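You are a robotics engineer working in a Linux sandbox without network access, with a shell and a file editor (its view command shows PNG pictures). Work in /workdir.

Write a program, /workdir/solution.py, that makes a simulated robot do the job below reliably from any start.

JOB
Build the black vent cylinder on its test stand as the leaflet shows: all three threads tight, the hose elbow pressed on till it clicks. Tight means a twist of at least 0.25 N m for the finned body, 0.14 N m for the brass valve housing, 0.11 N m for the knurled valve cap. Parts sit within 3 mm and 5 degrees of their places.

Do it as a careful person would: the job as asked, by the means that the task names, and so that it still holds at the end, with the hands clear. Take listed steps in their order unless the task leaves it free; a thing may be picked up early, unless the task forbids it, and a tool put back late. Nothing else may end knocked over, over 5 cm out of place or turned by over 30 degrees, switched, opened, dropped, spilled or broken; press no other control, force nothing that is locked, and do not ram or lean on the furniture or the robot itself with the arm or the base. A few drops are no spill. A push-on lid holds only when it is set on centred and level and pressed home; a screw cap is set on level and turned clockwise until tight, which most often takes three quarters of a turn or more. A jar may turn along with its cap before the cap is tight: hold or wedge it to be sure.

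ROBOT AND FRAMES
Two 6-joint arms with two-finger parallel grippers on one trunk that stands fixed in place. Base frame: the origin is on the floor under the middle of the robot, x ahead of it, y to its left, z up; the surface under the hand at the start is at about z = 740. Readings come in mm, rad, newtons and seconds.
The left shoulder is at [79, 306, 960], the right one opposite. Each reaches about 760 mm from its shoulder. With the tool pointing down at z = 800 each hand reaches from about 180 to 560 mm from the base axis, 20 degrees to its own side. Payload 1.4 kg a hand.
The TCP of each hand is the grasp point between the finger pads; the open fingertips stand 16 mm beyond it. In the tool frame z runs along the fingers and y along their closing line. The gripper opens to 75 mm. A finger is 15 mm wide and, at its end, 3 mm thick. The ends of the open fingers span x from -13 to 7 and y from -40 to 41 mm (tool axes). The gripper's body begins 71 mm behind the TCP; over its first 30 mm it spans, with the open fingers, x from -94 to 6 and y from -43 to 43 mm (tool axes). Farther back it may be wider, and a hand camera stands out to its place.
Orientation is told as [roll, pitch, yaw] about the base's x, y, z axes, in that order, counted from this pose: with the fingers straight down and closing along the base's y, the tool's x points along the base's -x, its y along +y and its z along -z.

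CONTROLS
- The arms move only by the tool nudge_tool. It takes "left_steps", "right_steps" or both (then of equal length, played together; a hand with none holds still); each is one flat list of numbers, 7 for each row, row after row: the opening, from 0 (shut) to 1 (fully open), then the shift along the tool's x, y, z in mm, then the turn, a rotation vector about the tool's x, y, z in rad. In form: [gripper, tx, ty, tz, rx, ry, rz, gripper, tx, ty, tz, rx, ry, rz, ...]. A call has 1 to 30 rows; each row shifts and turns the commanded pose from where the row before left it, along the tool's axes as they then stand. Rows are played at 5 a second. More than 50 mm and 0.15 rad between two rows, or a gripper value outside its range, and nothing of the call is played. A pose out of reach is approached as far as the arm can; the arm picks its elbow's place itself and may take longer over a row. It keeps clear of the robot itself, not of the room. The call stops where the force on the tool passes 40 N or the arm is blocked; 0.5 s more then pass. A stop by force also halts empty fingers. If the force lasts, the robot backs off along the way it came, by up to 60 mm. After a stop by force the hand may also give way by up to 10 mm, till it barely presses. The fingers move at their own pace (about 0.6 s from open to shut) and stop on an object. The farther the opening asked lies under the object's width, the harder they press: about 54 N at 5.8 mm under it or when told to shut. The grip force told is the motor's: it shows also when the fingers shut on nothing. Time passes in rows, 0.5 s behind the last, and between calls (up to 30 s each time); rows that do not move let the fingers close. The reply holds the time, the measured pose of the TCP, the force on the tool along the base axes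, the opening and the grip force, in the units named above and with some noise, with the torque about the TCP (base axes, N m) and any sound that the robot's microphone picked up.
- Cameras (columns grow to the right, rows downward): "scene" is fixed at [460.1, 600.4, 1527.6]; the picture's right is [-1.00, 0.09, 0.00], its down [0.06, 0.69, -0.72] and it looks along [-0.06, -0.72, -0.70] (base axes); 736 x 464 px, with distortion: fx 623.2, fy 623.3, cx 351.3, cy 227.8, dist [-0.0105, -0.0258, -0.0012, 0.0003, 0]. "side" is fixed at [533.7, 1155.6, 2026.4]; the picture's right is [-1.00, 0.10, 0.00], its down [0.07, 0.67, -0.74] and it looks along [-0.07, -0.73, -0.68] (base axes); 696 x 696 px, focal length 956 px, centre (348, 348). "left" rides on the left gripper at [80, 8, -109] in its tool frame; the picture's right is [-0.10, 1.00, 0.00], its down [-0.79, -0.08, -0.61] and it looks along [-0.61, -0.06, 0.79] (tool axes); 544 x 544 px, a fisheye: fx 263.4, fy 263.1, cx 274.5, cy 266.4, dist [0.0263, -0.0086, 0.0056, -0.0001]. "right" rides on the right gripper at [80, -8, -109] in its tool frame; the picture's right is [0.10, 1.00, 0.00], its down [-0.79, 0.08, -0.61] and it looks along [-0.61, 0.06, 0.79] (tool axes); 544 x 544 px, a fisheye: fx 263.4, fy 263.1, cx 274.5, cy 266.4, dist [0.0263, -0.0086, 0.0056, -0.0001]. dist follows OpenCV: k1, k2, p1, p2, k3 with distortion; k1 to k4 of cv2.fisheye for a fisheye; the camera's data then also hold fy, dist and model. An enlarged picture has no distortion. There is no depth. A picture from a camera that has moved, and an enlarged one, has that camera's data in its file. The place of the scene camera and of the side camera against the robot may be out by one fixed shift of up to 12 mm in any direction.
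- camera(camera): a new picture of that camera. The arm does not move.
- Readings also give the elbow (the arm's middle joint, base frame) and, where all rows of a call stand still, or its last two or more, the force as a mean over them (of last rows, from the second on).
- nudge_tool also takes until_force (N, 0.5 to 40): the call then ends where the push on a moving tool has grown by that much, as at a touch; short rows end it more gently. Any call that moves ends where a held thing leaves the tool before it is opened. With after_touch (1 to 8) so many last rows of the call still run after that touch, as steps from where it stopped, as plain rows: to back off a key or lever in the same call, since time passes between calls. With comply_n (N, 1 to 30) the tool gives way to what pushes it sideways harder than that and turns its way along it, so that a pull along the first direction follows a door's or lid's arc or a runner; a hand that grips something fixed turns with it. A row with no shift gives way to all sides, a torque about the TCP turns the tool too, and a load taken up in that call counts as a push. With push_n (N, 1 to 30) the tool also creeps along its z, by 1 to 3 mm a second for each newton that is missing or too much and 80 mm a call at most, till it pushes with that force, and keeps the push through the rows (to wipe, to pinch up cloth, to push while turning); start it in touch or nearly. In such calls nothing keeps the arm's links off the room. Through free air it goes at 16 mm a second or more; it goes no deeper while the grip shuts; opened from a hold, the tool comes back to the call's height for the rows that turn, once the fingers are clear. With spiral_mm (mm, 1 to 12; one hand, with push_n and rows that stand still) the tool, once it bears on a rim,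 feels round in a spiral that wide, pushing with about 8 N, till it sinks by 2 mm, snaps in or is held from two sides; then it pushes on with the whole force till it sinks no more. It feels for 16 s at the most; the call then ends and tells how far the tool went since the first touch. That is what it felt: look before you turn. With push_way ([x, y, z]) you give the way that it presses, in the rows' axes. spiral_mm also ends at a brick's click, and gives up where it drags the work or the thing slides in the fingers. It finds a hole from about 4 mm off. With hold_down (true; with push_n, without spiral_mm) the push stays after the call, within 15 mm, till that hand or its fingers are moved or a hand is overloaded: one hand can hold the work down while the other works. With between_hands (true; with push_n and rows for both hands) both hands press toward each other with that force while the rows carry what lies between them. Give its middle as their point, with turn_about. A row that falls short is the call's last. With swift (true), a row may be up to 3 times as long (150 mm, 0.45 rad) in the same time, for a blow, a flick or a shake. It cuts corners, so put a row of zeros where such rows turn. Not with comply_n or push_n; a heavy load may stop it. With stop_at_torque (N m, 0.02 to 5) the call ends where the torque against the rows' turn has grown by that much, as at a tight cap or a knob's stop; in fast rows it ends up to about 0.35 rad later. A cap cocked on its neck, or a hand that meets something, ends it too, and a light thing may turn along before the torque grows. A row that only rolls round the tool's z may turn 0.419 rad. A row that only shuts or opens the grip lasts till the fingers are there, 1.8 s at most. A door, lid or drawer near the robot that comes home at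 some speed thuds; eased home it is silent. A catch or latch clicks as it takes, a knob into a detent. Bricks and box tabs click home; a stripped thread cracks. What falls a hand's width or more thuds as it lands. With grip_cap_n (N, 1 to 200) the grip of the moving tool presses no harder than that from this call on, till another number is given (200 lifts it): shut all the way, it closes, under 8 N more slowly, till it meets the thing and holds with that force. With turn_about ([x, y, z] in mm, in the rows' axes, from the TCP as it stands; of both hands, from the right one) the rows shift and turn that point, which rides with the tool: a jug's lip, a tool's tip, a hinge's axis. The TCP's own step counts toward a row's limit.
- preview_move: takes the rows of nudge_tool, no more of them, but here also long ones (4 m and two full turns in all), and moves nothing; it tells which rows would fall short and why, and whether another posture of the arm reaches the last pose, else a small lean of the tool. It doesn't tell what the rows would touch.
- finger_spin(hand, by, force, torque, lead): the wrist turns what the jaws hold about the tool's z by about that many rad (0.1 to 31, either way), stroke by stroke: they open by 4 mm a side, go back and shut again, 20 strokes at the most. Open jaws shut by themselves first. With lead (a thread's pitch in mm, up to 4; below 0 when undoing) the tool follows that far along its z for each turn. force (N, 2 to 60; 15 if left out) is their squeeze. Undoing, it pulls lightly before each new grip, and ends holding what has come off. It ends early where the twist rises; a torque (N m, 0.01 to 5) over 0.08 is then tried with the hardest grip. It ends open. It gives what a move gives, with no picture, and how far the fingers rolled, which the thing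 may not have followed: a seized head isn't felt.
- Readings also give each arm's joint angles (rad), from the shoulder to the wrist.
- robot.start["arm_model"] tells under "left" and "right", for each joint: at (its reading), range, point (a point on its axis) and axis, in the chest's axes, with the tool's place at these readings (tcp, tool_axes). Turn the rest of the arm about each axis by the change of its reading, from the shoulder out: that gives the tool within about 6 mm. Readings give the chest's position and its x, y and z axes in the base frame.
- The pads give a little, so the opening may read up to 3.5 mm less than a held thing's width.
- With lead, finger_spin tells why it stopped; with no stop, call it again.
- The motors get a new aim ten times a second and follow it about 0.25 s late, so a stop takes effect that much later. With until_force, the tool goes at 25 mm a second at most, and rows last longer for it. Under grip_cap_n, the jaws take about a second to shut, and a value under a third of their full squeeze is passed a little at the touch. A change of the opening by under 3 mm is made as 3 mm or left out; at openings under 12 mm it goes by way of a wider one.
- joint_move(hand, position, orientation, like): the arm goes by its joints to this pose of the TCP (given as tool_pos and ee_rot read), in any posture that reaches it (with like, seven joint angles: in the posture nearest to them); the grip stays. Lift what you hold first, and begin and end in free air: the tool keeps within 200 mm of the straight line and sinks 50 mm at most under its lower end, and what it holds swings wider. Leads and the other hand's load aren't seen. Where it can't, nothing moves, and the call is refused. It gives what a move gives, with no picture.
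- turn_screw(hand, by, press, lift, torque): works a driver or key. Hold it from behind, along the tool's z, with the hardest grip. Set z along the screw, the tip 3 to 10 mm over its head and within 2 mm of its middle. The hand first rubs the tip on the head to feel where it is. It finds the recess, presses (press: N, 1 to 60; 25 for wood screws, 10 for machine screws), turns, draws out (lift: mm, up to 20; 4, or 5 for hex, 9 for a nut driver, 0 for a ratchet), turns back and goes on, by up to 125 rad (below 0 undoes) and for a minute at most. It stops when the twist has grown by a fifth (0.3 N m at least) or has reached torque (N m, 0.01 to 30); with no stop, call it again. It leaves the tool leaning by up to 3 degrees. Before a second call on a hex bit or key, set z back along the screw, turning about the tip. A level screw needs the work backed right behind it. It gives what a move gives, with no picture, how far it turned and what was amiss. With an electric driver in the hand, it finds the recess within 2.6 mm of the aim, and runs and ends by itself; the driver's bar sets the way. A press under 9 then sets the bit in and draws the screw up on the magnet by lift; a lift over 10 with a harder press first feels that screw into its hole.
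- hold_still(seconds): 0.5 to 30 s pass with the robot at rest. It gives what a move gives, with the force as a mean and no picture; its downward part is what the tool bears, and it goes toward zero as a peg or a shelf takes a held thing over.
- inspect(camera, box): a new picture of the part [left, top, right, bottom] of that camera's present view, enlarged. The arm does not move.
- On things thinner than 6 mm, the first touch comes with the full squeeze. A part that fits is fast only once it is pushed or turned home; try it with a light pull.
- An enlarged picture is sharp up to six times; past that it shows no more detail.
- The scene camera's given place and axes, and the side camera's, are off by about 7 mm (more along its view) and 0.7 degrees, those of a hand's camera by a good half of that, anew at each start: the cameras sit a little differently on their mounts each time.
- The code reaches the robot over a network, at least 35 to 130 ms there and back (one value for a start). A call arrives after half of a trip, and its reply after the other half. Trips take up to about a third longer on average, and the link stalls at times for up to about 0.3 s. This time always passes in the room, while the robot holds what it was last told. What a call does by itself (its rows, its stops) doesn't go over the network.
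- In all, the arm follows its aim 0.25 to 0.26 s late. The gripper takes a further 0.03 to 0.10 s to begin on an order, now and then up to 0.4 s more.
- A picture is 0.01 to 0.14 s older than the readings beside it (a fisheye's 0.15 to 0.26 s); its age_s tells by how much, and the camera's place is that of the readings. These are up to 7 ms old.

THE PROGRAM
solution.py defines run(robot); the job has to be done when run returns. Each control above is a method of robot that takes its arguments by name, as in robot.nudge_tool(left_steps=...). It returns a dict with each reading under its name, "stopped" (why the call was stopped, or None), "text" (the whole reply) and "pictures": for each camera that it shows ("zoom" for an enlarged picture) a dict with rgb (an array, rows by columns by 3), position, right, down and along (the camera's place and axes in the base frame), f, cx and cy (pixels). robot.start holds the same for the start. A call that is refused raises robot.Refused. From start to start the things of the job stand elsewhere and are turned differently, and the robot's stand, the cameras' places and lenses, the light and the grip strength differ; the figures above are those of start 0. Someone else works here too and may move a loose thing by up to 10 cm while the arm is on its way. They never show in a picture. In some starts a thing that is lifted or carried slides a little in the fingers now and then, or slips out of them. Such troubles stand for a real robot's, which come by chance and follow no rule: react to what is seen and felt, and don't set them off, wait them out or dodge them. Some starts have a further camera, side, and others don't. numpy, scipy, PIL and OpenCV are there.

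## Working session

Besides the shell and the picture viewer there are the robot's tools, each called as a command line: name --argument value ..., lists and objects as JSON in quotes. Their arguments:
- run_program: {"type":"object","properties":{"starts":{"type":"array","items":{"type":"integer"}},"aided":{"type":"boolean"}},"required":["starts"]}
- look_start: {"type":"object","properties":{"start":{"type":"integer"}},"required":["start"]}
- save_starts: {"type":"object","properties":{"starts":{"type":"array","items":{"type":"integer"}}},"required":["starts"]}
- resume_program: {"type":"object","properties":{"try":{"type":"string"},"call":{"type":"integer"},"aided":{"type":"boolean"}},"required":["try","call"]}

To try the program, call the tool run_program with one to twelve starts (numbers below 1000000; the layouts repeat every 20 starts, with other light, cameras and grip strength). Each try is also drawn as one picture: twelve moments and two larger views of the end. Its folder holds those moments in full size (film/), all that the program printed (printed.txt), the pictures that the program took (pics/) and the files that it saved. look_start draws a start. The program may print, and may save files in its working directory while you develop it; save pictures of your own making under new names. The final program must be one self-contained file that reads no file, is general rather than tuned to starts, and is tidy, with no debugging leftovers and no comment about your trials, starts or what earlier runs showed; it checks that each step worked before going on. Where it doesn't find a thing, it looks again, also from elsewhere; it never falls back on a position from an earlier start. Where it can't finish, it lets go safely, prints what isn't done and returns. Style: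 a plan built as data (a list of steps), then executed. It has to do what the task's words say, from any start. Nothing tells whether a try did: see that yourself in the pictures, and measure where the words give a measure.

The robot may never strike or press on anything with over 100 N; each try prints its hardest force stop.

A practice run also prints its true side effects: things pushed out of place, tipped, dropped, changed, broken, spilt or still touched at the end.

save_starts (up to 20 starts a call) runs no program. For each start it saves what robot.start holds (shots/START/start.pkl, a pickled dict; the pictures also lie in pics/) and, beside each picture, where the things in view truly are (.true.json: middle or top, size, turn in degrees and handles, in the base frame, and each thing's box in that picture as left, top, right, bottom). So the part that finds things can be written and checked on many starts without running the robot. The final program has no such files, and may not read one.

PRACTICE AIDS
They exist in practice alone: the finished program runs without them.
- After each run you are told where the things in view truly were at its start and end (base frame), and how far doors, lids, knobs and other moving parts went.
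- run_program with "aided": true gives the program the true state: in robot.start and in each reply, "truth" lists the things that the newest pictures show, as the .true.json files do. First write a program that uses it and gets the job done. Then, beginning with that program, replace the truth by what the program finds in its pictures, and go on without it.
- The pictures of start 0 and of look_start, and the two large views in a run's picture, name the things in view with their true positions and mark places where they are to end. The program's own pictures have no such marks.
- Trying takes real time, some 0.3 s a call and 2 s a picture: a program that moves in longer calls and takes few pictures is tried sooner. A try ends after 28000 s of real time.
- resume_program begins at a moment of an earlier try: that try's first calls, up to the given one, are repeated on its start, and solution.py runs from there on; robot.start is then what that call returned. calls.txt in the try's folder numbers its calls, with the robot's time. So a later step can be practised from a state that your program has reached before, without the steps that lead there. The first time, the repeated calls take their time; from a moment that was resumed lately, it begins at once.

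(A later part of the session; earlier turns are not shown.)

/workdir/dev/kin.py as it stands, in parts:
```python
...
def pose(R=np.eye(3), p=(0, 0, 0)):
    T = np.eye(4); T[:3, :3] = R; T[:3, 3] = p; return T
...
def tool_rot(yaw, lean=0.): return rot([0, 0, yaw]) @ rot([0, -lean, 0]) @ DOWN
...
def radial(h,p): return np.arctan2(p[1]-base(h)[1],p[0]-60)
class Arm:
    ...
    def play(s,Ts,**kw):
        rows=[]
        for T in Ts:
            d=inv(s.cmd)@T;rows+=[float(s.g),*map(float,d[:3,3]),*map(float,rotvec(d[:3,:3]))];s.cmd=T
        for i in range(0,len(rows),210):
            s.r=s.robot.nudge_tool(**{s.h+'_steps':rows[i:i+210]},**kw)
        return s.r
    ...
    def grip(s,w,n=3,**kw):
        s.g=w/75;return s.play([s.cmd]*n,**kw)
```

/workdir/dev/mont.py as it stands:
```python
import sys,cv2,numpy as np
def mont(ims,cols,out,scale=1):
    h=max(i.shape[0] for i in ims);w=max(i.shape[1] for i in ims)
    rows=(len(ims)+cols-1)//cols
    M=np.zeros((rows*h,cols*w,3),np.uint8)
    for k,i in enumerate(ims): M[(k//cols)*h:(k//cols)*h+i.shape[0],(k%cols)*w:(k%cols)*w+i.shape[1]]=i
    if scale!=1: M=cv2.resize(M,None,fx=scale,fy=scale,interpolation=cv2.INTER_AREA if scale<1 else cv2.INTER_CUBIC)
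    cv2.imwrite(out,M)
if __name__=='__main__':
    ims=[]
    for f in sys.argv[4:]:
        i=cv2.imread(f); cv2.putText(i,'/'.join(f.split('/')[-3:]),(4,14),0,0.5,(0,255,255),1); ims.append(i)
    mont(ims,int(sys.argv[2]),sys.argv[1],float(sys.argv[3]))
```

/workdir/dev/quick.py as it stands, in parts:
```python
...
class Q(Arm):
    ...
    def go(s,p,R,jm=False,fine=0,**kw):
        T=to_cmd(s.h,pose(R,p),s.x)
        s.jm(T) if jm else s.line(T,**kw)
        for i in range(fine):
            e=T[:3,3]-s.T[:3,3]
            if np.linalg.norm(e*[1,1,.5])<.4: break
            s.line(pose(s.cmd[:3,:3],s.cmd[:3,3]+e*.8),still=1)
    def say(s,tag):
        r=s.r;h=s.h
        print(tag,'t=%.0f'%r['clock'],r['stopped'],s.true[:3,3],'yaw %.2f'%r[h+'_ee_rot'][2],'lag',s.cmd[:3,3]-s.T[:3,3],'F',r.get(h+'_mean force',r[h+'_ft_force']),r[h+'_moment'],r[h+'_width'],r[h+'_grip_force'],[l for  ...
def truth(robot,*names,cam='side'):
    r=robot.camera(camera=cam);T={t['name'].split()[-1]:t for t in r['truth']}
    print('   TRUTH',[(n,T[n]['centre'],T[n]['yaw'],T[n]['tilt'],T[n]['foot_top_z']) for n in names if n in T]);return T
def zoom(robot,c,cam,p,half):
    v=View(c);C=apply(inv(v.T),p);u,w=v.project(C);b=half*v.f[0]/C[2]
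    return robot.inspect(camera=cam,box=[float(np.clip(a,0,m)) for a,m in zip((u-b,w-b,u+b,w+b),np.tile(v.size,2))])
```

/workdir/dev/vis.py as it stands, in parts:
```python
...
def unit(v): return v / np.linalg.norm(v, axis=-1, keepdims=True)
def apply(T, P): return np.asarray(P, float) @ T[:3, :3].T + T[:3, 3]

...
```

```bash
cd /workdir; cat $(ls -d runs/* | tail -1)/printed.txt | cut -c1-260; tail -2 $(ls -d runs/* | tail -1)/calls.txt
```

```text
at t=9 None [344.1 128.  791.9] yaw -0.55 lag [-1.7 -0.1 -1.9] F [1.1, -0.9, -0.2] [0.02, 0.01, 0.03] 63.9 0.0 []
gripped t=12 None [343.5 127.8 790.3] yaw -0.55 lag [-1.1  0.  -0.3] F [1.47, -0.72, 0.36] [0.01, 0.13, 0.0] 38.9 23.7 []
lifted t=14 None [341.6 130.1 793.8] yaw -0.54 lag [ 2.6 -2.1 27.9] F [-4.19, 2.03, -15.81] [0.01, 0.13, 0.02] 38.6 26.3 []
lowered t=16 None [341.3 130.1 793.4] yaw -0.54 lag [ 2.8 -2.1 18.3] F [-2.13, 1.07, -10.32] [-0.12, 0.14, 0.03] 38.6 26.4 []
   TRUTH [('stand', [342.0, 129.0, 770.0], -171.0, 0, [740.0, 800.0])]
set t=29 None [301.6  57.8 793.5] yaw -0.79 lag [-1.6  2.1 -3.5] F [4.72, -4.82, 3.28] [0.11, 0.09, -0.02] 38.6 26.1 []
   TRUTH [('stand', [301.0, 58.0, 770.0], 174.0, 0, [740.0, 800.0])]
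at t=43 None [300.5 334.1 784.1] yaw 0.14 lag [-0.5 -1.3  0.8] F [0.7, -0.2, -0.5] [0.0, 0.02, -0.01] 74.5 0.2 []
gripped t=46 None [300.2 334.2 784.2] yaw 0.14 lag [-0.2 -1.4  0.7] F [0.19, 0.0, -0.03] [0.02, 0.04, 0.04] 52.9 23.0 []
lifted t=48 None [298.2 334.4 809.6] yaw 0.14 lag [ 2.8 -0.4  5.4] F [0.72, -0.51, -3.77] [0.03, -0.02, 0.01] 52.9 22.9 []
lowered t=50 None [300.4 334.  803.3] yaw 0.14 lag [ 0.6 -0.   1.7] F [-0.86, -0.07, -0.78] [0.02, 0.01, -0.02] 52.9 22.7 []
   TRUTH [('stand', [301.0, 58.0, 770.0], 174.0, 0, [740.0, 800.0]), ('sleeve', [301.0, 58.0, 843.0], -57.0, 0, [806.0, 879.0])]
down 846 t=60 None [301.4  57.6 844.7] yaw -0.79 lag [-0.4  0.4  1.3] F [0.17, -0.09, -0.73] [0.02, 0.07, -0.02] 52.9 22.5 []
down 840 t=62 None [301.2  57.4 838.5] yaw -0.79 lag [-0.1  0.6  1.4] F [-0.14, 0.21, -0.84] [0.03, 0.06, 0.02] 52.9 22.2 []
down 834 t=64 None [300.8  57.  832.4] yaw -0.79 lag [0.2 1.  1.6] F [0.27, 0.14, -0.57] [0.03, 0.08, -0.06] 52.9 22.2 []
down 828 t=65 None [300.6  57.5 826.6] yaw -0.79 lag [0.4 0.5 1.5] F [0.37, 0.17, -0.98] [0.05, 0.05, -0.02] 52.9 22.6 []
down 822 t=67 None [300.8  57.1 820.4] yaw -0.79 lag [0.1 0.9 1.7] F [0.02, -0.25, -0.55] [0.03, 0.04, -0.01] 52.9 22.6 []
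down 816 t=68 None [300.   56.9 813.7] yaw -0.79 lag [1.  1.1 2.3] F [-0.48, 0.46, -0.59] [0.07, 0.06, -0.06] 52.9 22.2 []
down 810 t=70 None [300.8  56.9 810. ] yaw -0.79 lag [ 0.2  1.1 -0. ] F [-0.24, 0.39, -0.32] [0.04, 0.08, -0.01] 52.9 22.6 []
down 804 t=72 None [300.9  56.7 804.6] yaw -0.79 lag [ 0.1  1.3 -0.6] F [0.68, -0.42, 1.26] [-0.01, -0.02, -0.05] 52.9 22.8 []
down 798 t=73 None [300.9  56.5 804.4] yaw -0.79 lag [ 0.1  1.5 -6.4] F [0.28, -0.17, 3.35] [0.03, -0.11, -0.03] 52.9 22.6 []
   TRUTH [('stand', [301.0, 58.0, 770.0], 174.0, 0, [740.0, 800.0]), ('sleeve', [302.0, 57.0, 796.0], -57.0, 0, [760.0, 832.0])]
turned t=76 None [300.2  57.3 804.2] yaw -1.28 lag [ 0.7  0.6 -1.3] F [0.87, -0.61, 0.78] [-0.08, -0.07, 0.05] 52.9 23.2 []
   TRUTH [('stand', [301.0, 58.0, 770.0], 174.0, 0, [740.0, 800.0]), ('sleeve', [301.0, 58.0, 796.0], -85.0, 0, [760.0, 832.0])]
   TRUTH [('stand', [301.0, 58.0, 770.0], 174.0, 0, [740.0, 800.0]), ('sleeve', [301.0, 58.0, 796.0], -85.0, 0, [760.0, 832.0])]
57 78.8 s camera
58 79.0 s inspect
```

```bash
cd /workdir; cat > dev/last.sh <<'E'
d=$(ls -dt /workdir/runs/* | head -1); echo $d; cut -c1-${1:-260} $d/printed.txt | head -${2:-1000}; tail -1 $d/calls.txt
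E
cat > solution.py <<'E'
import sys;sys.path.insert(0,'/workdir/dev')
from quick import *
def run(robot):
    A=Q(robot,'left',7);P=lambda x,y,z:np.array([x,y,z],float);sc=robot.camera(camera='scene')['pictures']['scene']
    st=P(301,58,0);R=tool_rot(radial('left',st))
    def pick(p,z,w,f=25):
        R=tool_rot(radial('left',p));A.go(p+UP*(z+70),R,jm=True);A.grip(min(75,w+25),1);A.go(p+UP*(z+45),R,fine=2);A.go(p+UP*z,R,fine=3,step=10);A.grip(0,6,grip_cap_n=f);A.say('gripped');A.go(p+UP*(z+30),R,step=8,still=4);A.say('lifted');A.go(p+UP*(z+20),R,step=8,still=4);A.say('lowered');return R
    A.go(st+UP*804,R,step=10,fine=2);A.grip(0,6,grip_cap_n=50)
    for z in (790,775,760):
        A.go(st+UP*z,R,step=3,still=3);A.say('push %d'%z);truth(robot,'stand','sleeve')
    A.go(st+UP*803,R,step=5,still=2)
    A.go(st+UP*803,rot([0,0,-.5])@R,still=2);A.say('turned');truth(robot,'stand','sleeve')
    A.go(st+UP*815,rot([0,0,-.5])@R,still=2);A.say('pulled');truth(robot,'stand','sleeve')
    A.go(st+UP*800,rot([0,0,-.5])@R,still=2)
    A.grip(75);A.go(st+UP*930,R);truth(robot,'stand','sleeve');zoom(robot,sc,'scene',st+UP*790,70)
    p=P(511,436,0);A.go(P(330,400,930),tool_rot(0),jm=True);R1=pick(p,770,53,10);A.go(p+UP*840,R1);A.go(P(330,400,930),tool_rot(0),jm=True);A.go(st+UP*900,R,jm=True);A.go(st+UP*846,R,step=15,fine=4);truth(robot,'washer','sleeve')
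    robot.inspect(camera='left',box=[180,160,370,350])
    A.go(st+UP*824,R,step=2,still=2);A.say('washer down');A.grip(75);A.go(st+UP*930,R);truth(robot,'washer','sleeve');zoom(robot,sc,'scene',st+UP*790,70)
    p=P(439,256,0);R1=pick(p,832,58);A.go(p+UP*945,R1);A.go(st+UP*950,R,jm=True);A.go(st+UP*930,R,step=15,fine=4);truth(robot,'body','sleeve')
    robot.inspect(camera='left',box=[150,110,400,360])
    for z in (922,916,910):
        A.go(st+UP*z,R,step=2,still=2);A.say('down %d'%z);truth(robot,'body','sleeve')
    zoom(robot,sc,'scene',st+UP*830,70)
    for k in range(1,5):
        A.go(st+UP*914,rot([0,0,-.4*k])@R,still=2);A.say('turned');truth(robot,'body','sleeve')
    zoom(robot,sc,'scene',st+UP*830,70)
E
```

```text
(no output)
```

resume_program --try "runs/005_start7" --call 58 --aided true

```text
start 7: the program crashed; ended at 105 s after 22 calls; force stops 0; side effects: none; picture: runs/006_start7/film.png
truly, at the start (base frame, mm): vent test stand middle [344.0, 128.0, 770.0], turned -169.0 degrees; vent sleeve middle [301.0, 334.0, 776.0], turned -4.0 degrees; sealing washer middle [511.0, 436.0, 764.0], turned 178.0 degrees; valve poppet middle [562.0, 93.0, 753.0], turned 1.0 degrees; valve spring middle [528.0, -76.0, 751.0], turned -49.0 degrees; finned body middle [439.0, 256.0, 801.0], turned -79.0 degrees; brass valve housing middle [454.0, 149.0, 759.0], turned 175.0 degrees; knurled valve cap middle [560.0, -163.0, 757.0], turned -164.0 degrees; hose elbow middle [462.0, -227.0, 751.0], turned 165.0 degrees; washer rest middle [511.0, 436.0, 753.0], turned -92.0 degrees; valve parts board middle [445.0, -105.0, 753.0], turned -90.0 degrees; vent leaflet middle [729.0, 143.0, 873.0], turned -84.0 degrees
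truly, at the end (base frame, mm): vent test stand middle [302.0, 58.0, 770.0], turned 174.0 degrees; vent sleeve middle [301.0, 58.0, 796.0], turned -112.0 degrees; sealing washer middle [511.0, 436.0, 764.0], turned 178.0 degrees; valve poppet middle [562.0, 93.0, 753.0], turned 1.0 degrees; valve spring middle [528.0, -76.0, 751.0], turned -49.0 degrees; finned body middle [439.0, 256.0, 801.0], turned -79.0 degrees; brass valve housing middle [454.0, 149.0, 759.0], turned 175.0 degrees; knurled valve cap middle [560.0, -163.0, 757.0], turned -164.0 degrees; hose elbow middle [462.0, -227.0, 751.0], turned 165.0 degrees; washer rest middle [511.0, 436.0, 753.0], turned -92.0 degrees; black coax plug middle [420.0, 597.0, 747.0], turned -90.0 degrees; black coax plug middle [420.0, 653.0, 747.0], turned -90.0 degrees; white coax plug middle [420.0, 687.0, 747.0], turned -90.0 degrees; black coax lead middle [535.0, 625.0, 743.0]; white coax plug middle [420.0, 743.0, 747.0], turned -90.0 degrees; white coax lead middle [535.0, 715.0, 743.0]
, 58.0, 770.0], 174.0, 0, [740.0, 800.0]), ('sleeve', [302.0, 58.0, 796.0], -84.0, 0, [760.0, 832.0])]
push 775 t=91 None [301.3  59.  802.1] yaw -0.78 lag [ -0.5  -1.  -26.9] F [-2.3, 1.4, 11.72] [0.03, -0.23, -0.02] 52.9 47.5 []
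   TRUTH [('stand', [302.0, 58.0, 770.0], 174.0, 0, [740.0, 800.0]), ('sleeve', [302.0, 58.0, 796.0], -84.0, 0, [760.0, 832.0])]
push 760 t=93 None [301.4  58.8 801.6] yaw -0.78 lag [ -0.6  -0.7 -41.5] F [-3.38, 3.13, 19.09] [-0.21, -0.15, 0.01] 52.9 47.1 []
   TRUTH [('stand', [302.0, 58.0, 770.0], 174.0, 0, [740.0, 800.0]), ('sleeve', [302.0, 58.0, 796.0], -84.0, 0, [760.0, 832.0])]
turned t=98 None [301.5  57.9 803.1] yaw -1.27 lag [-0.5  0.2 -0.3] F [1.98, -2.9, -2.11] [-0.04, -0.09, 0.04] 52.9 47.8 []
   TRUTH [('stand', [302.0, 58.0, 770.0], 174.0, 0, [740.0, 800.0]), ('sleeve', [302.0, 58.0, 796.0], -112.0, 1, [760.0, 833.0])]
pulled t=99 None [300.5  58.3 812.4] yaw -1.27 lag [ 0.6 -0.3  2.5] F [-0.03, 0.24, -4.57] [-0.06, 0.04, 0.08] 52.9 47.2 []
   TRUTH [('stand', [302.0, 58.0, 770.0], 174.0, 0, [740.0, 800.0]), ('sleeve', [302.0, 58.0, 805.0], -112.0, 1, [769.0, 842.0])]
   TRUTH [('stand', [302.0, 58.0, 770.0], 174.0, 0, [740.0, 800.0]), ('sleeve', [301.0, 58.0, 796.0], -112.0, 0, [760.0, 832.0])]
Traceback (most recent call last):
  File "solution.py", line 16, in run
    p=P(511,436,0);A.go(P(330,400,930),tool_rot(0),jm=True);R1=pick(p,770,53,10);A.go(p+UP*840,R1);A.go(P(330,400,930),tool_rot(0),jm=True);A.go(st+UP*900,R,jm=True);A.go(st+UP*846,R,step=15,fine=4);truth(robot,'washer','sleeve')
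                                                               ~~~~^^^^^^^^^^^^^
  File "solution.py", line 7, in pick
    R=tool_rot(radial('left',p));A.go(p+UP*(z+70),R,jm=True);A.grip(min(75,w+25),1);A.go(p+UP*(z+45),R,fine=2);A.go(p+UP*z,R,fine=3,step=10);A.grip(0,6,grip_cap_n=f);A.say('gripped');A.go(p+UP*(z+30),R,step=8,still=4);A.say('lifted');A.go(p+UP*(z+20),R,step=8,still=4);A.say('lowered');return R
                                 ~~~~^^^^^^^^^^^^^^^^^^^^^^^
  File "/workdir/dev/quick.py", line 10, in go
    T=to_cmd(s.h,pose(R,p),s.x)
  File "/workdir/dev/offcal.py", line 7, in to_cmd
    return fk(h,q-x[:6])
                ~^~~~~~
TypeError: unsupported operand type(s) for -: 'NoneType' and 'float'
```

```bash
cd /workdir; cat > solution.py <<'E'
import sys;sys.path.insert(0,'/workdir/dev')
from quick import *
def run(robot):
    A=Q(robot,'left',7);P=lambda x,y,z:np.array([x,y,z],float);sc=robot.camera(camera='scene')['pictures']['scene']
    st=P(301,58,0);R=tool_rot(radial('left',st),.4)
    def pick(p,z,w,f=25,lean=0):
        R=tool_rot(radial('left',p),lean);A.go(p+UP*(z+70),R,jm=True);A.grip(min(75,w+25),1);A.go(p+UP*(z+45),R,fine=2);A.go(p+UP*z,R,fine=3,step=10);A.grip(0,6,grip_cap_n=f);A.say('gripped');A.go(p+UP*(z+30),R,step=8,still=4);A.say('lifted');A.go(p+UP*(z+20),R,step=8,still=4);A.say('lowered');return R
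    p=P(511,436,0);A.go(P(330,400,930),tool_rot(0),jm=True);R1=pick(p,770,53,10,.4);A.go(p+UP*840,R1);A.go(P(330,400,930),tool_rot(0),jm=True);A.go(st+UP*900,R,jm=True);A.go(st+UP*846,R,step=15,fine=4);truth(robot,'washer','sleeve')
    robot.inspect(camera='left',box=[180,160,370,350])
    A.go(st+UP*824,R,step=2,still=2);A.say('washer down');A.grip(75);A.go(st+UP*930,R);truth(robot,'washer','sleeve');zoom(robot,sc,'scene',st+UP*790,70)
    R=tool_rot(radial('left',st)+1)
    p=P(439,256,0);R1=pick(p,832,58);A.go(p+UP*900,R1);A.go(P(330,200,950),R1);A.go(st+UP*950,R,jm=True);A.go(st+UP*930,R,step=15,fine=4);truth(robot,'body','sleeve')
    robot.inspect(camera='left',box=[150,110,400,360])
    for z in (922,916,910):
        A.go(st+UP*z,R,step=2,still=2);A.say('down %d'%z);truth(robot,'body','sleeve')
    zoom(robot,sc,'scene',st+UP*830,70)
    for k in range(1,6):
        A.go(st+UP*914,rot([0,0,-.4*k])@R,still=2);A.say('turned');truth(robot,'body','sleeve')
    zoom(robot,sc,'scene',st+UP*830,70)
E
```

```text
(no output)
```

resume_program --try "runs/005_start7" --call 58 --aided true

```text
start 7: the program ran to its end; ended at 155 s after 69 calls; force stops 0; side effects: vent fins is still touched; picture: runs/007_start7/film.png
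truly, at the start (base frame, mm): vent test stand middle [344.0, 128.0, 770.0], turned -169.0 degrees; vent sleeve middle [301.0, 334.0, 776.0], turned -4.0 degrees; sealing washer middle [511.0, 436.0, 764.0], turned 178.0 degrees; valve poppet middle [562.0, 93.0, 753.0], turned 1.0 degrees; valve spring middle [528.0, -76.0, 751.0], turned -49.0 degrees; finned body middle [439.0, 256.0, 801.0], turned -79.0 degrees; brass valve housing middle [454.0, 149.0, 759.0], turned 175.0 degrees; knurled valve cap middle [560.0, -163.0, 757.0], turned -164.0 degrees; hose elbow middle [462.0, -227.0, 751.0], turned 165.0 degrees; washer rest middle [511.0, 436.0, 753.0], turned -92.0 degrees; valve parts board middle [445.0, -105.0, 753.0], turned -90.0 degrees; vent leaflet middle [729.0, 143.0, 873.0], turned -84.0 degrees
truly, at the end (base frame, mm): vent test stand middle [301.0, 58.0, 770.0], turned 174.0 degrees; vent sleeve middle [302.0, 58.0, 796.0], turned -87.0 degrees; sealing washer middle [301.0, 59.0, 820.0], turned 112.0 degrees; valve poppet middle [562.0, 93.0, 753.0], turned 1.0 degrees; valve spring middle [528.0, -76.0, 751.0], turned -49.0 degrees; finned body middle [302.0, 58.0, 889.0], turned -174.0 degrees; brass valve housing middle [454.0, 149.0, 759.0], turned 175.0 degrees; knurled valve cap middle [560.0, -163.0, 757.0], turned -164.0 degrees; hose elbow middle [462.0, -227.0, 751.0], turned 165.0 degrees; valve parts board middle [445.0, -105.0, 753.0], turned -90.0 degrees; vent leaflet middle [729.0, 143.0, 873.0], turned -84.0 degrees
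 256.1 830.8] yaw -0.11 lag [-1.1 -1.1 -0.8] F [0.75, 0.45, 0.15] [-0.04, -0.03, -0.03] 56.4 24.7 []
lifted t=128 None [438.3 257.  845.9] yaw -0.11 lag [ 0.7 -1.  15.8] F [-0.86, -0.07, -6.04] [-0.01, 0.0, 0.0] 56.4 24.7 []
lowered t=130 None [440.2 256.5 843.2] yaw -0.11 lag [-1.2 -0.6  8.7] F [1.24, -0.22, -3.35] [0.01, 0.04, 0.01] 56.4 24.8 []
   TRUTH [('body', [302.0, 57.0, 900.0], -61.0, 1, [838.0, 962.0]), ('sleeve', [301.0, 58.0, 796.0], -85.0, 0, [760.0, 832.0])]
down 922 t=141 None [301.5  58.  918.9] yaw 0.21 lag [-0.5 -0.   3. ] F [3.23, -3.22, 0.75] [-0.05, 0.0, 0.05] 56.4 24.7 []
   TRUTH [('body', [302.0, 57.0, 890.0], -61.0, 1, [828.0, 951.0]), ('sleeve', [302.0, 58.0, 796.0], -85.0, 0, [760.0, 832.0])]
down 916 t=143 None [300.8  58.9 918.5] yaw 0.21 lag [ 0.2 -0.9 -2.5] F [0.5, -0.65, 2.24] [-0.01, 0.07, 0.05] 56.4 24.1 []
   TRUTH [('body', [301.0, 58.0, 890.0], -61.0, 0, [828.0, 951.0]), ('sleeve', [301.0, 58.0, 796.0], -85.0, 0, [760.0, 832.0])]
down 910 t=145 None [301.   59.1 918.3] yaw 0.21 lag [-0.  -1.  -8.3] F [3.69, -2.38, 6.01] [0.19, 0.05, -0.02] 56.4 24.7 []
   TRUTH [('body', [302.0, 58.0, 889.0], -61.0, 0, [828.0, 951.0]), ('sleeve', [302.0, 58.0, 796.0], -85.0, 0, [760.0, 832.0])]
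turned t=147 None [300.5  58.7 918.4] yaw -0.17 lag [ 0.5 -0.7 -4.3] F [-3.65, 2.14, 0.51] [0.13, -0.14, 0.08] 56.4 24.2 []
   TRUTH [('body', [301.0, 58.0, 889.0], -82.0, 0, [828.0, 951.0]), ('sleeve', [301.0, 58.0, 796.0], -86.0, 0, [760.0, 832.0])]
turned t=149 None [300.3  58.2 918.2] yaw -0.57 lag [ 0.7 -0.3 -4.1] F [-2.7, 2.43, 0.74] [-0.02, -0.14, 0.07] 56.4 24.7 []
   TRUTH [('body', [301.0, 58.0, 889.0], -105.0, 0, [828.0, 951.0]), ('sleeve', [301.0, 58.0, 796.0], -86.0, 0, [760.0, 832.0])]
turned t=150 None [300.7  58.  918.2] yaw -0.98 lag [ 0.3 -0.  -4.2] F [-0.53, 1.26, 0.77] [-0.18, -0.04, 0.04] 56.4 24.3 []
   TRUTH [('body', [302.0, 58.0, 889.0], -128.0, 0, [828.0, 951.0]), ('sleeve', [302.0, 58.0, 796.0], -87.0, 0, [760.0, 832.0])]
turned t=152 None [300.7  57.7 918.3] yaw -1.37 lag [ 0.3  0.3 -4.3] F [3.91, -3.76, 3.34] [-0.13, -0.1, 0.09] 56.4 24.5 []
   TRUTH [('body', [302.0, 58.0, 889.0], -151.0, 0, [827.0, 950.0]), ('sleeve', [302.0, 58.0, 796.0], -87.0, 0, [760.0, 832.0])]
turned t=154 None [300.5  57.8 918. ] yaw -1.77 lag [ 0.5  0.2 -4. ] F [2.87, -2.99, 3.1] [-0.09, -0.04, 0.09] 56.4 24.7 []
   TRUTH [('body', [302.0, 58.0, 889.0], -174.0, 0, [827.0, 950.0]), ('sleeve', [302.0, 58.0, 796.0], -87.0, 0, [760.0, 832.0])]
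```

```bash
cd /workdir; sh dev/last.sh 220 14; python3 dev/mont.py tmp/a.png 3 0.7 $(ls -dt runs/* | head -1)/pics/*zoom.png
```

```text
/workdir/runs/007_start7
gripped t=93 None [510.6 435.8 768.9] yaw 0.29 lag [ 0.8 -0.8 -1.2] F [-0.06, 0.38, 0.35] [0.0, -0.03, -0.04] 52.2 6.5 []
lifted t=96 None [509.  435.8 794.3] yaw 0.29 lag [2.1 0.2 5.5] F [-0.21, 0.02, -1.64] [0.0, -0.07, -0.01] 52.2 6.4 []
lowered t=97 None [512.4 437.1 794.6] yaw 0.29 lag [-1.5 -1.  -4.4] F [1.0, 0.29, 0.86] [-0.01, 0.04, 0.0] 52.2 6.7 []
   TRUTH [('washer', [302.0, 58.0, 842.0], 115.0, 2, [839.0, 845.0]), ('sleeve', [301.0, 58.0, 796.0], -85.0, 0, [760.0, 832.0])]
washer down t=110 None [301.8  56.9 832.9] yaw -0.79 lag [-0.8  1.1 -8.8] F [-1.4, 1.63, 7.5] [0.04, 0.06, 0.03] 52.2 7.3 []
   TRUTH [('washer', [301.0, 59.0, 820.0], 114.0, 0, [818.0, 822.0]), ('sleeve', [301.0, 58.0, 796.0], -85.0, 0, [760.0, 832.0])]
gripped t=125 None [438.9 256.1 830.8] yaw -0.11 lag [-1.1 -1.1 -0.8] F [0.75, 0.45, 0.15] [-0.04, -0.03, -0.03] 56.4 24.7 []
lifted t=128 None [438.3 257.  845.9] yaw -0.11 lag [ 0.7 -1.  15.8] F [-0.86, -0.07, -6.04] [-0.01, 0.0, 0.0] 56.4 24.7 []
lowered t=130 None [440.2 256.5 843.2] yaw -0.11 lag [-1.2 -0.6  8.7] F [1.24, -0.22, -3.35] [0.01, 0.04, 0.01] 56.4 24.8 []
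   TRUTH [('body', [302.0, 57.0, 900.0], -61.0, 1, [838.0, 962.0]), ('sleeve', [301.0, 58.0, 796.0], -85.0, 0, [760.0, 832.0])]
down 922 t=141 None [301.5  58.  918.9] yaw 0.21 lag [-0.5 -0.   3. ] F [3.23, -3.22, 0.75] [-0.05, 0.0, 0.05] 56.4 24.7 []
   TRUTH [('body', [302.0, 57.0, 890.0], -61.0, 1, [828.0, 951.0]), ('sleeve', [302.0, 58.0, 796.0], -85.0, 0, [760.0, 832.0])]
down 916 t=143 None [300.8  58.9 918.5] yaw 0.21 lag [ 0.2 -0.9 -2.5] F [0.5, -0.65, 2.24] [-0.01, 0.07, 0.05] 56.4 24.1 []
   TRUTH [('body', [301.0, 58.0, 890.0], -61.0, 0, [828.0, 951.0]), ('sleeve', [301.0, 58.0, 796.0], -85.0, 0, [760.0, 832.0])]
127 154.5 s inspect
```

View /workdir/tmp/a.png

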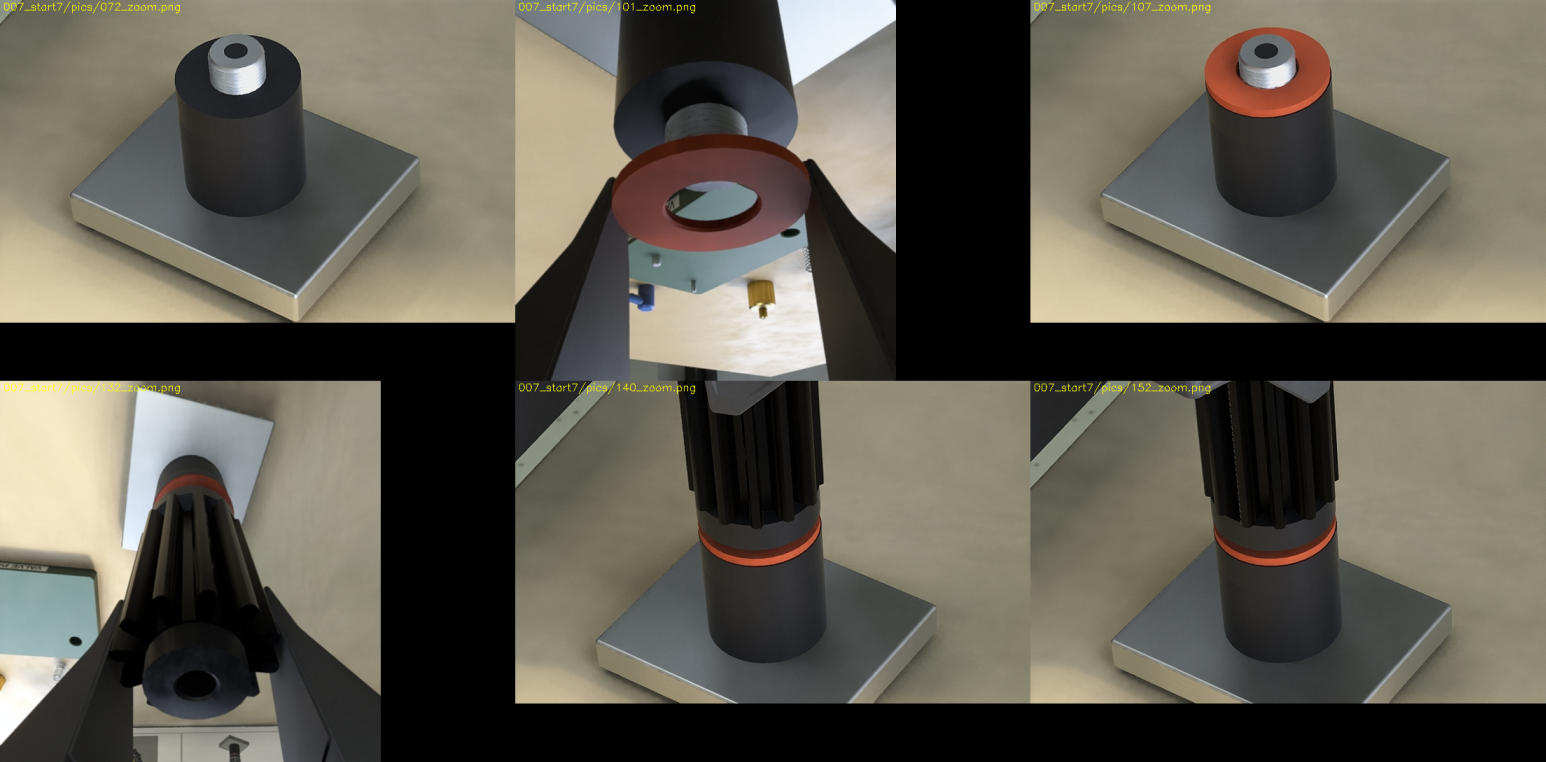

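```bash
cd /workdir; cat > solution.py <<'E'
import sys;sys.path.insert(0,'/workdir/dev')
from quick import *
def run(robot):
    A=Q(robot,'left',7);P=lambda x,y,z:np.array([x,y,z],float);sc=robot.camera(camera='scene')['pictures']['scene']
    st=P(301,58,0)
    for k in range(8):
        A.r=robot.finger_spin(hand='left',by=3.14,force=25,torque=.4,lead=1.5);A.say('spin');truth(robot,'body','sleeve')
    zoom(robot,sc,'scene',st+UP*830,70)
E
```

```text
(no output)
```

resume_program --try "runs/007_start7" --call 127 --aided true

```text
start 7: the program ran to its end; ended at 415 s after 18 calls; force stops 0; side effects: vent fins is still touched; picture: runs/008_start7/film.png
truly, at the start (base frame, mm): vent test stand middle [344.0, 128.0, 770.0], turned -169.0 degrees; vent sleeve middle [301.0, 334.0, 776.0], turned -4.0 degrees; sealing washer middle [511.0, 436.0, 764.0], turned 178.0 degrees; valve poppet middle [562.0, 93.0, 753.0], turned 1.0 degrees; valve spring middle [528.0, -76.0, 751.0], turned -49.0 degrees; finned body middle [439.0, 256.0, 801.0], turned -79.0 degrees; brass valve housing middle [454.0, 149.0, 759.0], turned 175.0 degrees; knurled valve cap middle [560.0, -163.0, 757.0], turned -164.0 degrees; hose elbow middle [462.0, -227.0, 751.0], turned 165.0 degrees; washer rest middle [511.0, 436.0, 753.0], turned -92.0 degrees; valve parts board middle [445.0, -105.0, 753.0], turned -90.0 degrees; vent leaflet middle [729.0, 143.0, 873.0], turned -84.0 degrees
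truly, at the end (base frame, mm): vent test stand middle [302.0, 58.0, 770.0], turned 174.0 degrees; vent sleeve middle [302.0, 58.0, 796.0], turned -88.0 degrees; sealing washer middle [302.0, 58.0, 820.0], turned 110.0 degrees; valve poppet middle [562.0, 93.0, 753.0], turned 1.0 degrees; valve spring middle [528.0, -76.0, 751.0], turned -49.0 degrees; finned body middle [302.0, 58.0, 889.0], turned 135.0 degrees; brass valve housing middle [454.0, 149.0, 759.0], turned 175.0 degrees; knurled valve cap middle [560.0, -163.0, 757.0], turned -164.0 degrees; hose elbow middle [462.0, -227.0, 751.0], turned 165.0 degrees; valve parts board middle [445.0, -105.0, 753.0], turned -90.0 degrees
as no room for the strokes [291.6  55.8 900.5] yaw -2.95 lag [ 8.9  1.5 20.3] F [1.1, -0.8, -0.2] [-0.05, 0.17, -0.05] 55.9 23.4 ['fingers rolled: 0.052', 'strokes: 3', 'stopped: the arm has no room for the strokes']
   TRUTH [('body', [302.0, 58.0, 889.0], 145.0, 0, [827.0, 950.0]), ('sleeve', [302.0, 58.0, 796.0], -88.0, 0, [760.0, 832.0])]
spin t=309 the arm has no room for the strokes [287.4  55.8 888.7] yaw -2.96 lag [13.1  1.4 32. ] F [-0.3, 1.7, -0.3] [-0.07, -0.04, -0.04] 56.1 24.6 ['fingers rolled: 0.052', 'strokes: 3', 'stopped: the arm has no room for the strokes']
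   TRUTH [('body', [302.0, 58.0, 889.0], 144.0, 0, [827.0, 950.0]), ('sleeve', [302.0, 58.0, 796.0], -88.0, 0, [760.0, 832.0])]
spin t=361 the arm has no room for the strokes [284.9  54.5 883.9] yaw -2.98 lag [15.4  2.5 37. ] F [0.6, 0.6, 1.6] [-0.1, 0.06, 0.0] 54.7 21.8 ['fingers rolled: 0.052', 'strokes: 3', 'stopped: the arm has no room for the strokes']
   TRUTH [('body', [302.0, 58.0, 889.0], 142.0, 0, [827.0, 950.0]), ('sleeve', [302.0, 58.0, 796.0], -89.0, 0, [760.0, 832.0])]
spin t=408 the grip shut on nothing [267.1  52.  873.4] yaw -3.00 lag [33.1  4.8 46.6] F [-1.06, -0.92, 1.72] [-0.01, -0.05, 0.0] 0.0 0.5 ['fingers rolled: 0.017', 'strokes: 1', 'stopped: the grip shut on nothing']
   TRUTH [('body', [302.0, 58.0, 889.0], 135.0, 0, [827.0, 950.0]), ('sleeve', [302.0, 58.0, 796.0], -88.0, 0, [760.0, 832.0])]
spin t=410 the jaws are shut, and hold nothing [267.1  52.  873.4] yaw -3.00 lag [33.1  4.8 46.6] F [-0.79, -0.83, 1.74] [-0.01, -0.1, -0.01] 0.0 0.9 ['fingers rolled: 0.0', 'strokes: 0', 'stopped: the jaws are shut, and hold nothing']
   TRUTH [('body', [302.0, 58.0, 889.0], 135.0, 0, [827.0, 950.0]), ('sleeve', [302.0, 58.0, 796.0], -88.0, 0, [760.0, 832.0])]
spin t=413 the jaws are shut, and hold nothing [267.1  52.  873.3] yaw -3.00 lag [33.1  4.8 46.7] F [-1.0, -0.92, 1.92] [0.0, -0.12, 0.0] 0.0 0.6 ['fingers rolled: 0.0', 'strokes: 0', 'stopped: the jaws are shut, and hold nothing']
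   TRUTH [('body', [302.0, 58.0, 889.0], 135.0, 0, [827.0, 950.0]), ('sleeve', [302.0, 58.0, 796.0], -88.0, 0, [760.0, 832.0])]
spin t=415 the jaws are shut, and hold nothing [267.   52.1 873.3] yaw -3.00 lag [33.2  4.7 46.7] F [-1.01, -1.27, 1.87] [0.02, -0.06, 0.0] 0.0 0.7 ['fingers rolled: 0.0', 'strokes: 0', 'stopped: the jaws are shut, and hold nothing']
   TRUTH [('body', [302.0, 58.0, 889.0], 135.0, 0, [827.0, 950.0]), ('sleeve', [302.0, 58.0, 796.0], -88.0, 0, [760.0, 832.0])]
```

```bash
cd /workdir; sh dev/last.sh 320 8
```

```text
/workdir/runs/008_start7
spin t=209 the arm has no room for the strokes [296.4  57.1 911. ] yaw -2.93 lag [ 4.2  0.4 10. ] F [0.6, 1.7, -0.1] [-0.04, 0.02, 0.05] 56.1 23.3 ['fingers rolled: 0.75', 'strokes: 4', 'stopped: the arm has no room for the strokes']
   TRUTH [('body', [302.0, 58.0, 889.0], 146.0, 0, [827.0, 950.0]), ('sleeve', [302.0, 58.0, 796.0], -88.0, 0, [760.0, 832.0])]
spin t=256 the arm has no room for the strokes [291.6  55.8 900.5] yaw -2.95 lag [ 8.9  1.5 20.3] F [1.1, -0.8, -0.2] [-0.05, 0.17, -0.05] 55.9 23.4 ['fingers rolled: 0.052', 'strokes: 3', 'stopped: the arm has no room for the strokes']
   TRUTH [('body', [302.0, 58.0, 889.0], 145.0, 0, [827.0, 950.0]), ('sleeve', [302.0, 58.0, 796.0], -88.0, 0, [760.0, 832.0])]
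spin t=309 the arm has no room for the strokes [287.4  55.8 888.7] yaw -2.96 lag [13.1  1.4 32. ] F [-0.3, 1.7, -0.3] [-0.07, -0.04, -0.04] 56.1 24.6 ['fingers rolled: 0.052', 'strokes: 3', 'stopped: the arm has no room for the strokes']
   TRUTH [('body', [302.0, 58.0, 889.0], 144.0, 0, [827.0, 950.0]), ('sleeve', [302.0, 58.0, 796.0], -88.0, 0, [760.0, 832.0])]
spin t=361 the arm has no room for the strokes [284.9  54.5 883.9] yaw -2.98 lag [15.4  2.5 37. ] F [0.6, 0.6, 1.6] [-0.1, 0.06, 0.0] 54.7 21.8 ['fingers rolled: 0.052', 'strokes: 3', 'stopped: the arm has no room for the strokes']
   TRUTH [('body', [302.0, 58.0, 889.0], 142.0, 0, [827.0, 950.0]), ('sleeve', [302.0, 58.0, 796.0], -89.0, 0, [760.0, 832.0])]
145 415.0 s inspect
```

```bash
cd /workdir; cat > solution.py <<'E'
import sys;sys.path.insert(0,'/workdir/dev')
from quick import *
def run(robot):
    A=Q(robot,'left',7);P=lambda x,y,z:np.array([x,y,z],float);sc=robot.camera(camera='scene')['pictures']['scene']
    st=P(301.5,58,0);y=radial('left',st)
    A.grip(72)
    for k in range(11):
        A.go(st+UP*925,tool_rot(y+1.4),still=1)
        A.grip(0,2,grip_cap_n=25)
        A.go(st+UP*922,tool_rot(y-1.4),still=1);A.say('turned');A.grip(72,1);truth(robot,'body','sleeve')
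    zoom(robot,sc,'scene',st+UP*830,70)
E
```

```text
(no output)
```

resume_program --try "runs/007_start7" --call 127 --aided true

```text
start 7: the program ran to its end; ended at 310 s after 58 calls; force stops 0; side effects: none; picture: runs/009_start7/film.png
truly, at the start (base frame, mm): vent test stand middle [344.0, 128.0, 770.0], turned -169.0 degrees; vent sleeve middle [301.0, 334.0, 776.0], turned -4.0 degrees; sealing washer middle [511.0, 436.0, 764.0], turned 178.0 degrees; valve poppet middle [562.0, 93.0, 753.0], turned 1.0 degrees; valve spring middle [528.0, -76.0, 751.0], turned -49.0 degrees; finned body middle [439.0, 256.0, 801.0], turned -79.0 degrees; brass valve housing middle [454.0, 149.0, 759.0], turned 175.0 degrees; knurled valve cap middle [560.0, -163.0, 757.0], turned -164.0 degrees; hose elbow middle [462.0, -227.0, 751.0], turned 165.0 degrees; washer rest middle [511.0, 436.0, 753.0], turned -92.0 degrees; valve parts board middle [445.0, -105.0, 753.0], turned -90.0 degrees; vent leaflet middle [729.0, 143.0, 873.0], turned -84.0 degrees
truly, at the end (base frame, mm): vent test stand middle [302.0, 58.0, 770.0], turned 174.0 degrees; vent sleeve middle [302.0, 58.0, 796.0], turned -145.0 degrees; sealing washer middle [302.0, 59.0, 820.0], turned 54.0 degrees; valve poppet middle [562.0, 93.0, 753.0], turned 1.0 degrees; valve spring middle [528.0, -76.0, 751.0], turned -49.0 degrees; finned body middle [302.0, 58.0, 883.0], turned -122.0 degrees; brass valve housing middle [454.0, 149.0, 759.0], turned 175.0 degrees; knurled valve cap middle [560.0, -163.0, 757.0], turned -164.0 degrees; hose elbow middle [462.0, -227.0, 751.0], turned 165.0 degrees; valve parts board middle [445.0, -105.0, 753.0], turned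 -90.0 degrees; vent leaflet middle [729.0, 143.0, 873.0], turned -84.0 degrees
 832.0])]
turned t=182 None [301.9  57.6 919.1] yaw -2.19 lag [-0.4  0.4  2.8] F [0.7, -1.4, 0.5] [-0.08, -0.07, 0.06] 57.3 23.9 []
   TRUTH [('body', [302.0, 58.0, 887.0], -132.0, 0, [826.0, 949.0]), ('sleeve', [302.0, 58.0, 796.0], -89.0, 0, [760.0, 832.0])]
turned t=196 None [302.2  56.8 919.1] yaw -2.19 lag [-0.6  1.2  2.8] F [1.2, -2.2, 1.3] [-0.11, -0.09, 0.04] 56.1 21.7 []
   TRUTH [('body', [301.0, 58.0, 886.0], 69.0, 0, [825.0, 948.0]), ('sleeve', [301.0, 58.0, 796.0], -91.0, 0, [760.0, 832.0])]
turned t=210 None [301.6  56.7 918.2] yaw -2.19 lag [-0.   1.3  3.7] F [2.0, -1.4, 1.2] [-0.13, -0.08, 0.04] 57.5 23.7 []
   TRUTH [('body', [302.0, 58.0, 885.0], -90.0, 0, [824.0, 947.0]), ('sleeve', [302.0, 58.0, 796.0], -93.0, 0, [760.0, 832.0])]
turned t=225 None [301.6  57.5 919.5] yaw -2.18 lag [-0.1  0.5  2.5] F [1.4, -2.2, 1.3] [-0.17, -0.09, 0.06] 57.5 24.3 []
   TRUTH [('body', [302.0, 58.0, 884.0], 111.0, 0, [823.0, 946.0]), ('sleeve', [302.0, 58.0, 796.0], -96.0, 0, [760.0, 832.0])]
turned t=239 None [301.4  56.9 919.8] yaw -2.19 lag [0.1 1.  2.1] F [1.0, -1.5, 2.2] [-0.2, -0.05, 0.08] 56.1 22.8 []
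   TRUTH [('body', [302.0, 58.0, 884.0], -49.0, 0, [822.0, 945.0]), ('sleeve', [302.0, 58.0, 796.0], -99.0, 0, [760.0, 832.0])]
turned t=253 None [302.1  58.3 920.7] yaw -2.18 lag [-0.6 -0.3  1.2] F [0.7, -1.6, 2.2] [-0.01, -0.13, 0.09] 57.3 23.5 []
   TRUTH [('body', [302.0, 58.0, 883.0], 153.0, 0, [822.0, 945.0]), ('sleeve', [302.0, 58.0, 796.0], 129.0, 0, [760.0, 832.0])]
turned t=267 None [301.8  57.8 919.8] yaw -2.18 lag [-0.3  0.2  2.2] F [2.8, -4.0, 2.5] [-0.07, -0.05, 0.14] 57.7 23.4 []
   TRUTH [('body', [302.0, 58.0, 883.0], -6.0, 0, [822.0, 945.0]), ('sleeve', [302.0, 58.0, 796.0], -29.0, 0, [760.0, 832.0])]
turned t=281 None [301.4  57.  920.1] yaw -2.19 lag [0.1 1.  1.9] F [4.4, -4.3, 2.3] [-0.13, -0.08, 0.04] 56.8 23.2 []
   TRUTH [('body', [302.0, 58.0, 883.0], -165.0, 0, [822.0, 945.0]), ('sleeve', [302.0, 58.0, 796.0], 172.0, 0, [760.0, 832.0])]
turned t=295 None [300.5  57.7 919.6] yaw -2.19 lag [1.  0.3 2.3] F [-1.9, 1.2, 1.0] [-0.11, -0.1, 0.08] 56.6 22.1 []
   TRUTH [('body', [302.0, 58.0, 883.0], 37.0, 0, [822.0, 945.0]), ('sleeve', [302.0, 58.0, 796.0], 14.0, 0, [760.0, 832.0])]
turned t=309 None [301.8  58.2 919.7] yaw -2.19 lag [-0.3 -0.2  2.2] F [-1.1, 1.9, -0.6] [-0.15, -0.12, 0.06] 57.5 22.6 []
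   TRUTH [('body', [302.0, 58.0, 883.0], -122.0, 0, [822.0, 945.0]), ('sleeve', [302.0, 58.0, 796.0], -145.0, 0, [760.0, 832.0])]
```

```bash
cd /workdir; sh dev/last.sh 320 8
```

```text
/workdir/runs/009_start7
turned t=168 None [301.4  57.5 918.8] yaw -2.18 lag [0.1 0.5 3.1] F [1.6, -1.2, 0.9] [-0.14, -0.03, 0.08] 57.7 23.4 []
   TRUTH [('body', [302.0, 58.0, 888.0], 27.0, 0, [826.0, 949.0]), ('sleeve', [302.0, 58.0, 796.0], -88.0, 0, [760.0, 832.0])]
turned t=182 None [301.9  57.6 919.1] yaw -2.19 lag [-0.4  0.4  2.8] F [0.7, -1.4, 0.5] [-0.08, -0.07, 0.06] 57.3 23.9 []
   TRUTH [('body', [302.0, 58.0, 887.0], -132.0, 0, [826.0, 949.0]), ('sleeve', [302.0, 58.0, 796.0], -89.0, 0, [760.0, 832.0])]
turned t=196 None [302.2  56.8 919.1] yaw -2.19 lag [-0.6  1.2  2.8] F [1.2, -2.2, 1.3] [-0.11, -0.09, 0.04] 56.1 21.7 []
   TRUTH [('body', [301.0, 58.0, 886.0], 69.0, 0, [825.0, 948.0]), ('sleeve', [301.0, 58.0, 796.0], -91.0, 0, [760.0, 832.0])]
turned t=210 None [301.6  56.7 918.2] yaw -2.19 lag [-0.   1.3  3.7] F [2.0, -1.4, 1.2] [-0.13, -0.08, 0.04] 57.5 23.7 []
   TRUTH [('body', [302.0, 58.0, 885.0], -90.0, 0, [824.0, 947.0]), ('sleeve', [302.0, 58.0, 796.0], -93.0, 0, [760.0, 832.0])]
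185 310.3 s inspect
```

```bash
cd /workdir; cat > solution.py <<'E'
import sys;sys.path.insert(0,'/workdir/dev')
from quick import *
def run(robot):
    A=Q(robot,'right',7);sc=robot.start['pictures']['scene'];out=[]
    p=np.array([450,-300,1020.])
    for ax,sg in ((1,1),(1,-1),(0,-1),(0,1),(2,-1)):
        d=unit(p-sc['position'])*sg;B=np.linalg.svd(d[None])[2];best=None
        for a in np.arange(0,6.28,.1):
            u=np.cos(a)*B[1]+np.sin(a)*B[2];R=np.roll(np.c_[d,u,np.cross(d,u)],ax,1);T=pose(R,p-R@[-20,0,-40]);q=ik('right',T)
            if q is not None:
                m=np.minimum(q-LIM[:,0],LIM[:,1]-q).min()
                if best is None or m>best[0]: best=(m,T)
        if best is None or best[0]<.1: print('none',ax,sg);continue
        T=best[1]
        try: A.go(T[:3,3],T[:3,:3],jm=True)
        except robot.Refused as e: print(e);continue
        for w in ((75,20) if ax==0 else (20,) if ax==1 else (75,)):
            A.grip(w);out.append((ax,sg,w,A.true,zoom(robot,sc,'scene',apply(T,[-30,0,-100]),170)['pictures']['zoom'],zoom(robot,sc,'scene',apply(T,[-20,0,-30]),70)['pictures']['zoom']))
    pickle.dump(out,open('grip.pkl','wb'))
    R=tool_rot(.3,.5);p=np.array([545,-167,800.]);A.go(p+UP*100,R,jm=True);A.grip(75);A.go(p,R,still=2);log=[]
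    T0=A.cmd;q0=ik('right',T0)
    for j in (0,4,5,3):
        for d in (.02,0,-.02,0,.02,0,-.02,0):
            A.play([fk('right',q0+d*np.eye(6)[j])]*3)
            log.append((j,d,{k:v for k,v in A.r.items() if k!='pictures'},robot.inspect(camera='right',box=[200,160,350,310])['pictures']['zoom']))
    pickle.dump(log,open('lash.pkl','wb'))
E
```

```text
(no output)
```

run_program --starts '[7]' --aided true

```text
start 7: the program ran to its end; ended at 59 s after 85 calls; force stops 0; side effects: none; picture: runs/010_start7/film.png
truly, at the start (base frame, mm): vent test stand middle [344.0, 128.0, 770.0], turned -169.0 degrees; vent sleeve middle [301.0, 334.0, 776.0], turned -4.0 degrees; sealing washer middle [511.0, 436.0, 764.0], turned 178.0 degrees; valve poppet middle [562.0, 93.0, 753.0], turned 1.0 degrees; valve spring middle [528.0, -76.0, 751.0], turned -49.0 degrees; finned body middle [439.0, 256.0, 801.0], turned -79.0 degrees; brass valve housing middle [454.0, 149.0, 759.0], turned 175.0 degrees; knurled valve cap middle [560.0, -163.0, 757.0], turned -164.0 degrees; hose elbow middle [462.0, -227.0, 751.0], turned 165.0 degrees; washer rest middle [511.0, 436.0, 753.0], turned -92.0 degrees; valve parts board middle [445.0, -105.0, 753.0], turned -90.0 degrees; vent leaflet middle [729.0, 143.0, 873.0], turned -84.0 degrees
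truly, at the end (base frame, mm): vent test stand middle [344.0, 128.0, 770.0], turned -169.0 degrees; vent sleeve middle [301.0, 334.0, 776.0], turned -4.0 degrees; sealing washer middle [511.0, 436.0, 764.0], turned 178.0 degrees; valve poppet middle [562.0, 93.0, 753.0], turned 1.0 degrees; valve spring middle [528.0, -76.0, 751.0], turned -49.0 degrees; finned body middle [439.0, 256.0, 801.0], turned -79.0 degrees; brass valve housing middle [454.0, 149.0, 759.0], turned 175.0 degrees; knurled valve cap middle [628.0, -142.0, 757.0], turned -165.0 degrees; hose elbow middle [462.0, -227.0, 751.0], turned 165.0 degrees; valve parts board middle [445.0, -105.0, 753.0], turned -90.0 degrees; vent leaflet middle [729.0, 143.0, 873.0], turned -84.0 degrees; washer rest middle [511.0, 436.0, 753.0], turned -92.0 degrees
none 1 -1
none 2 -1
```

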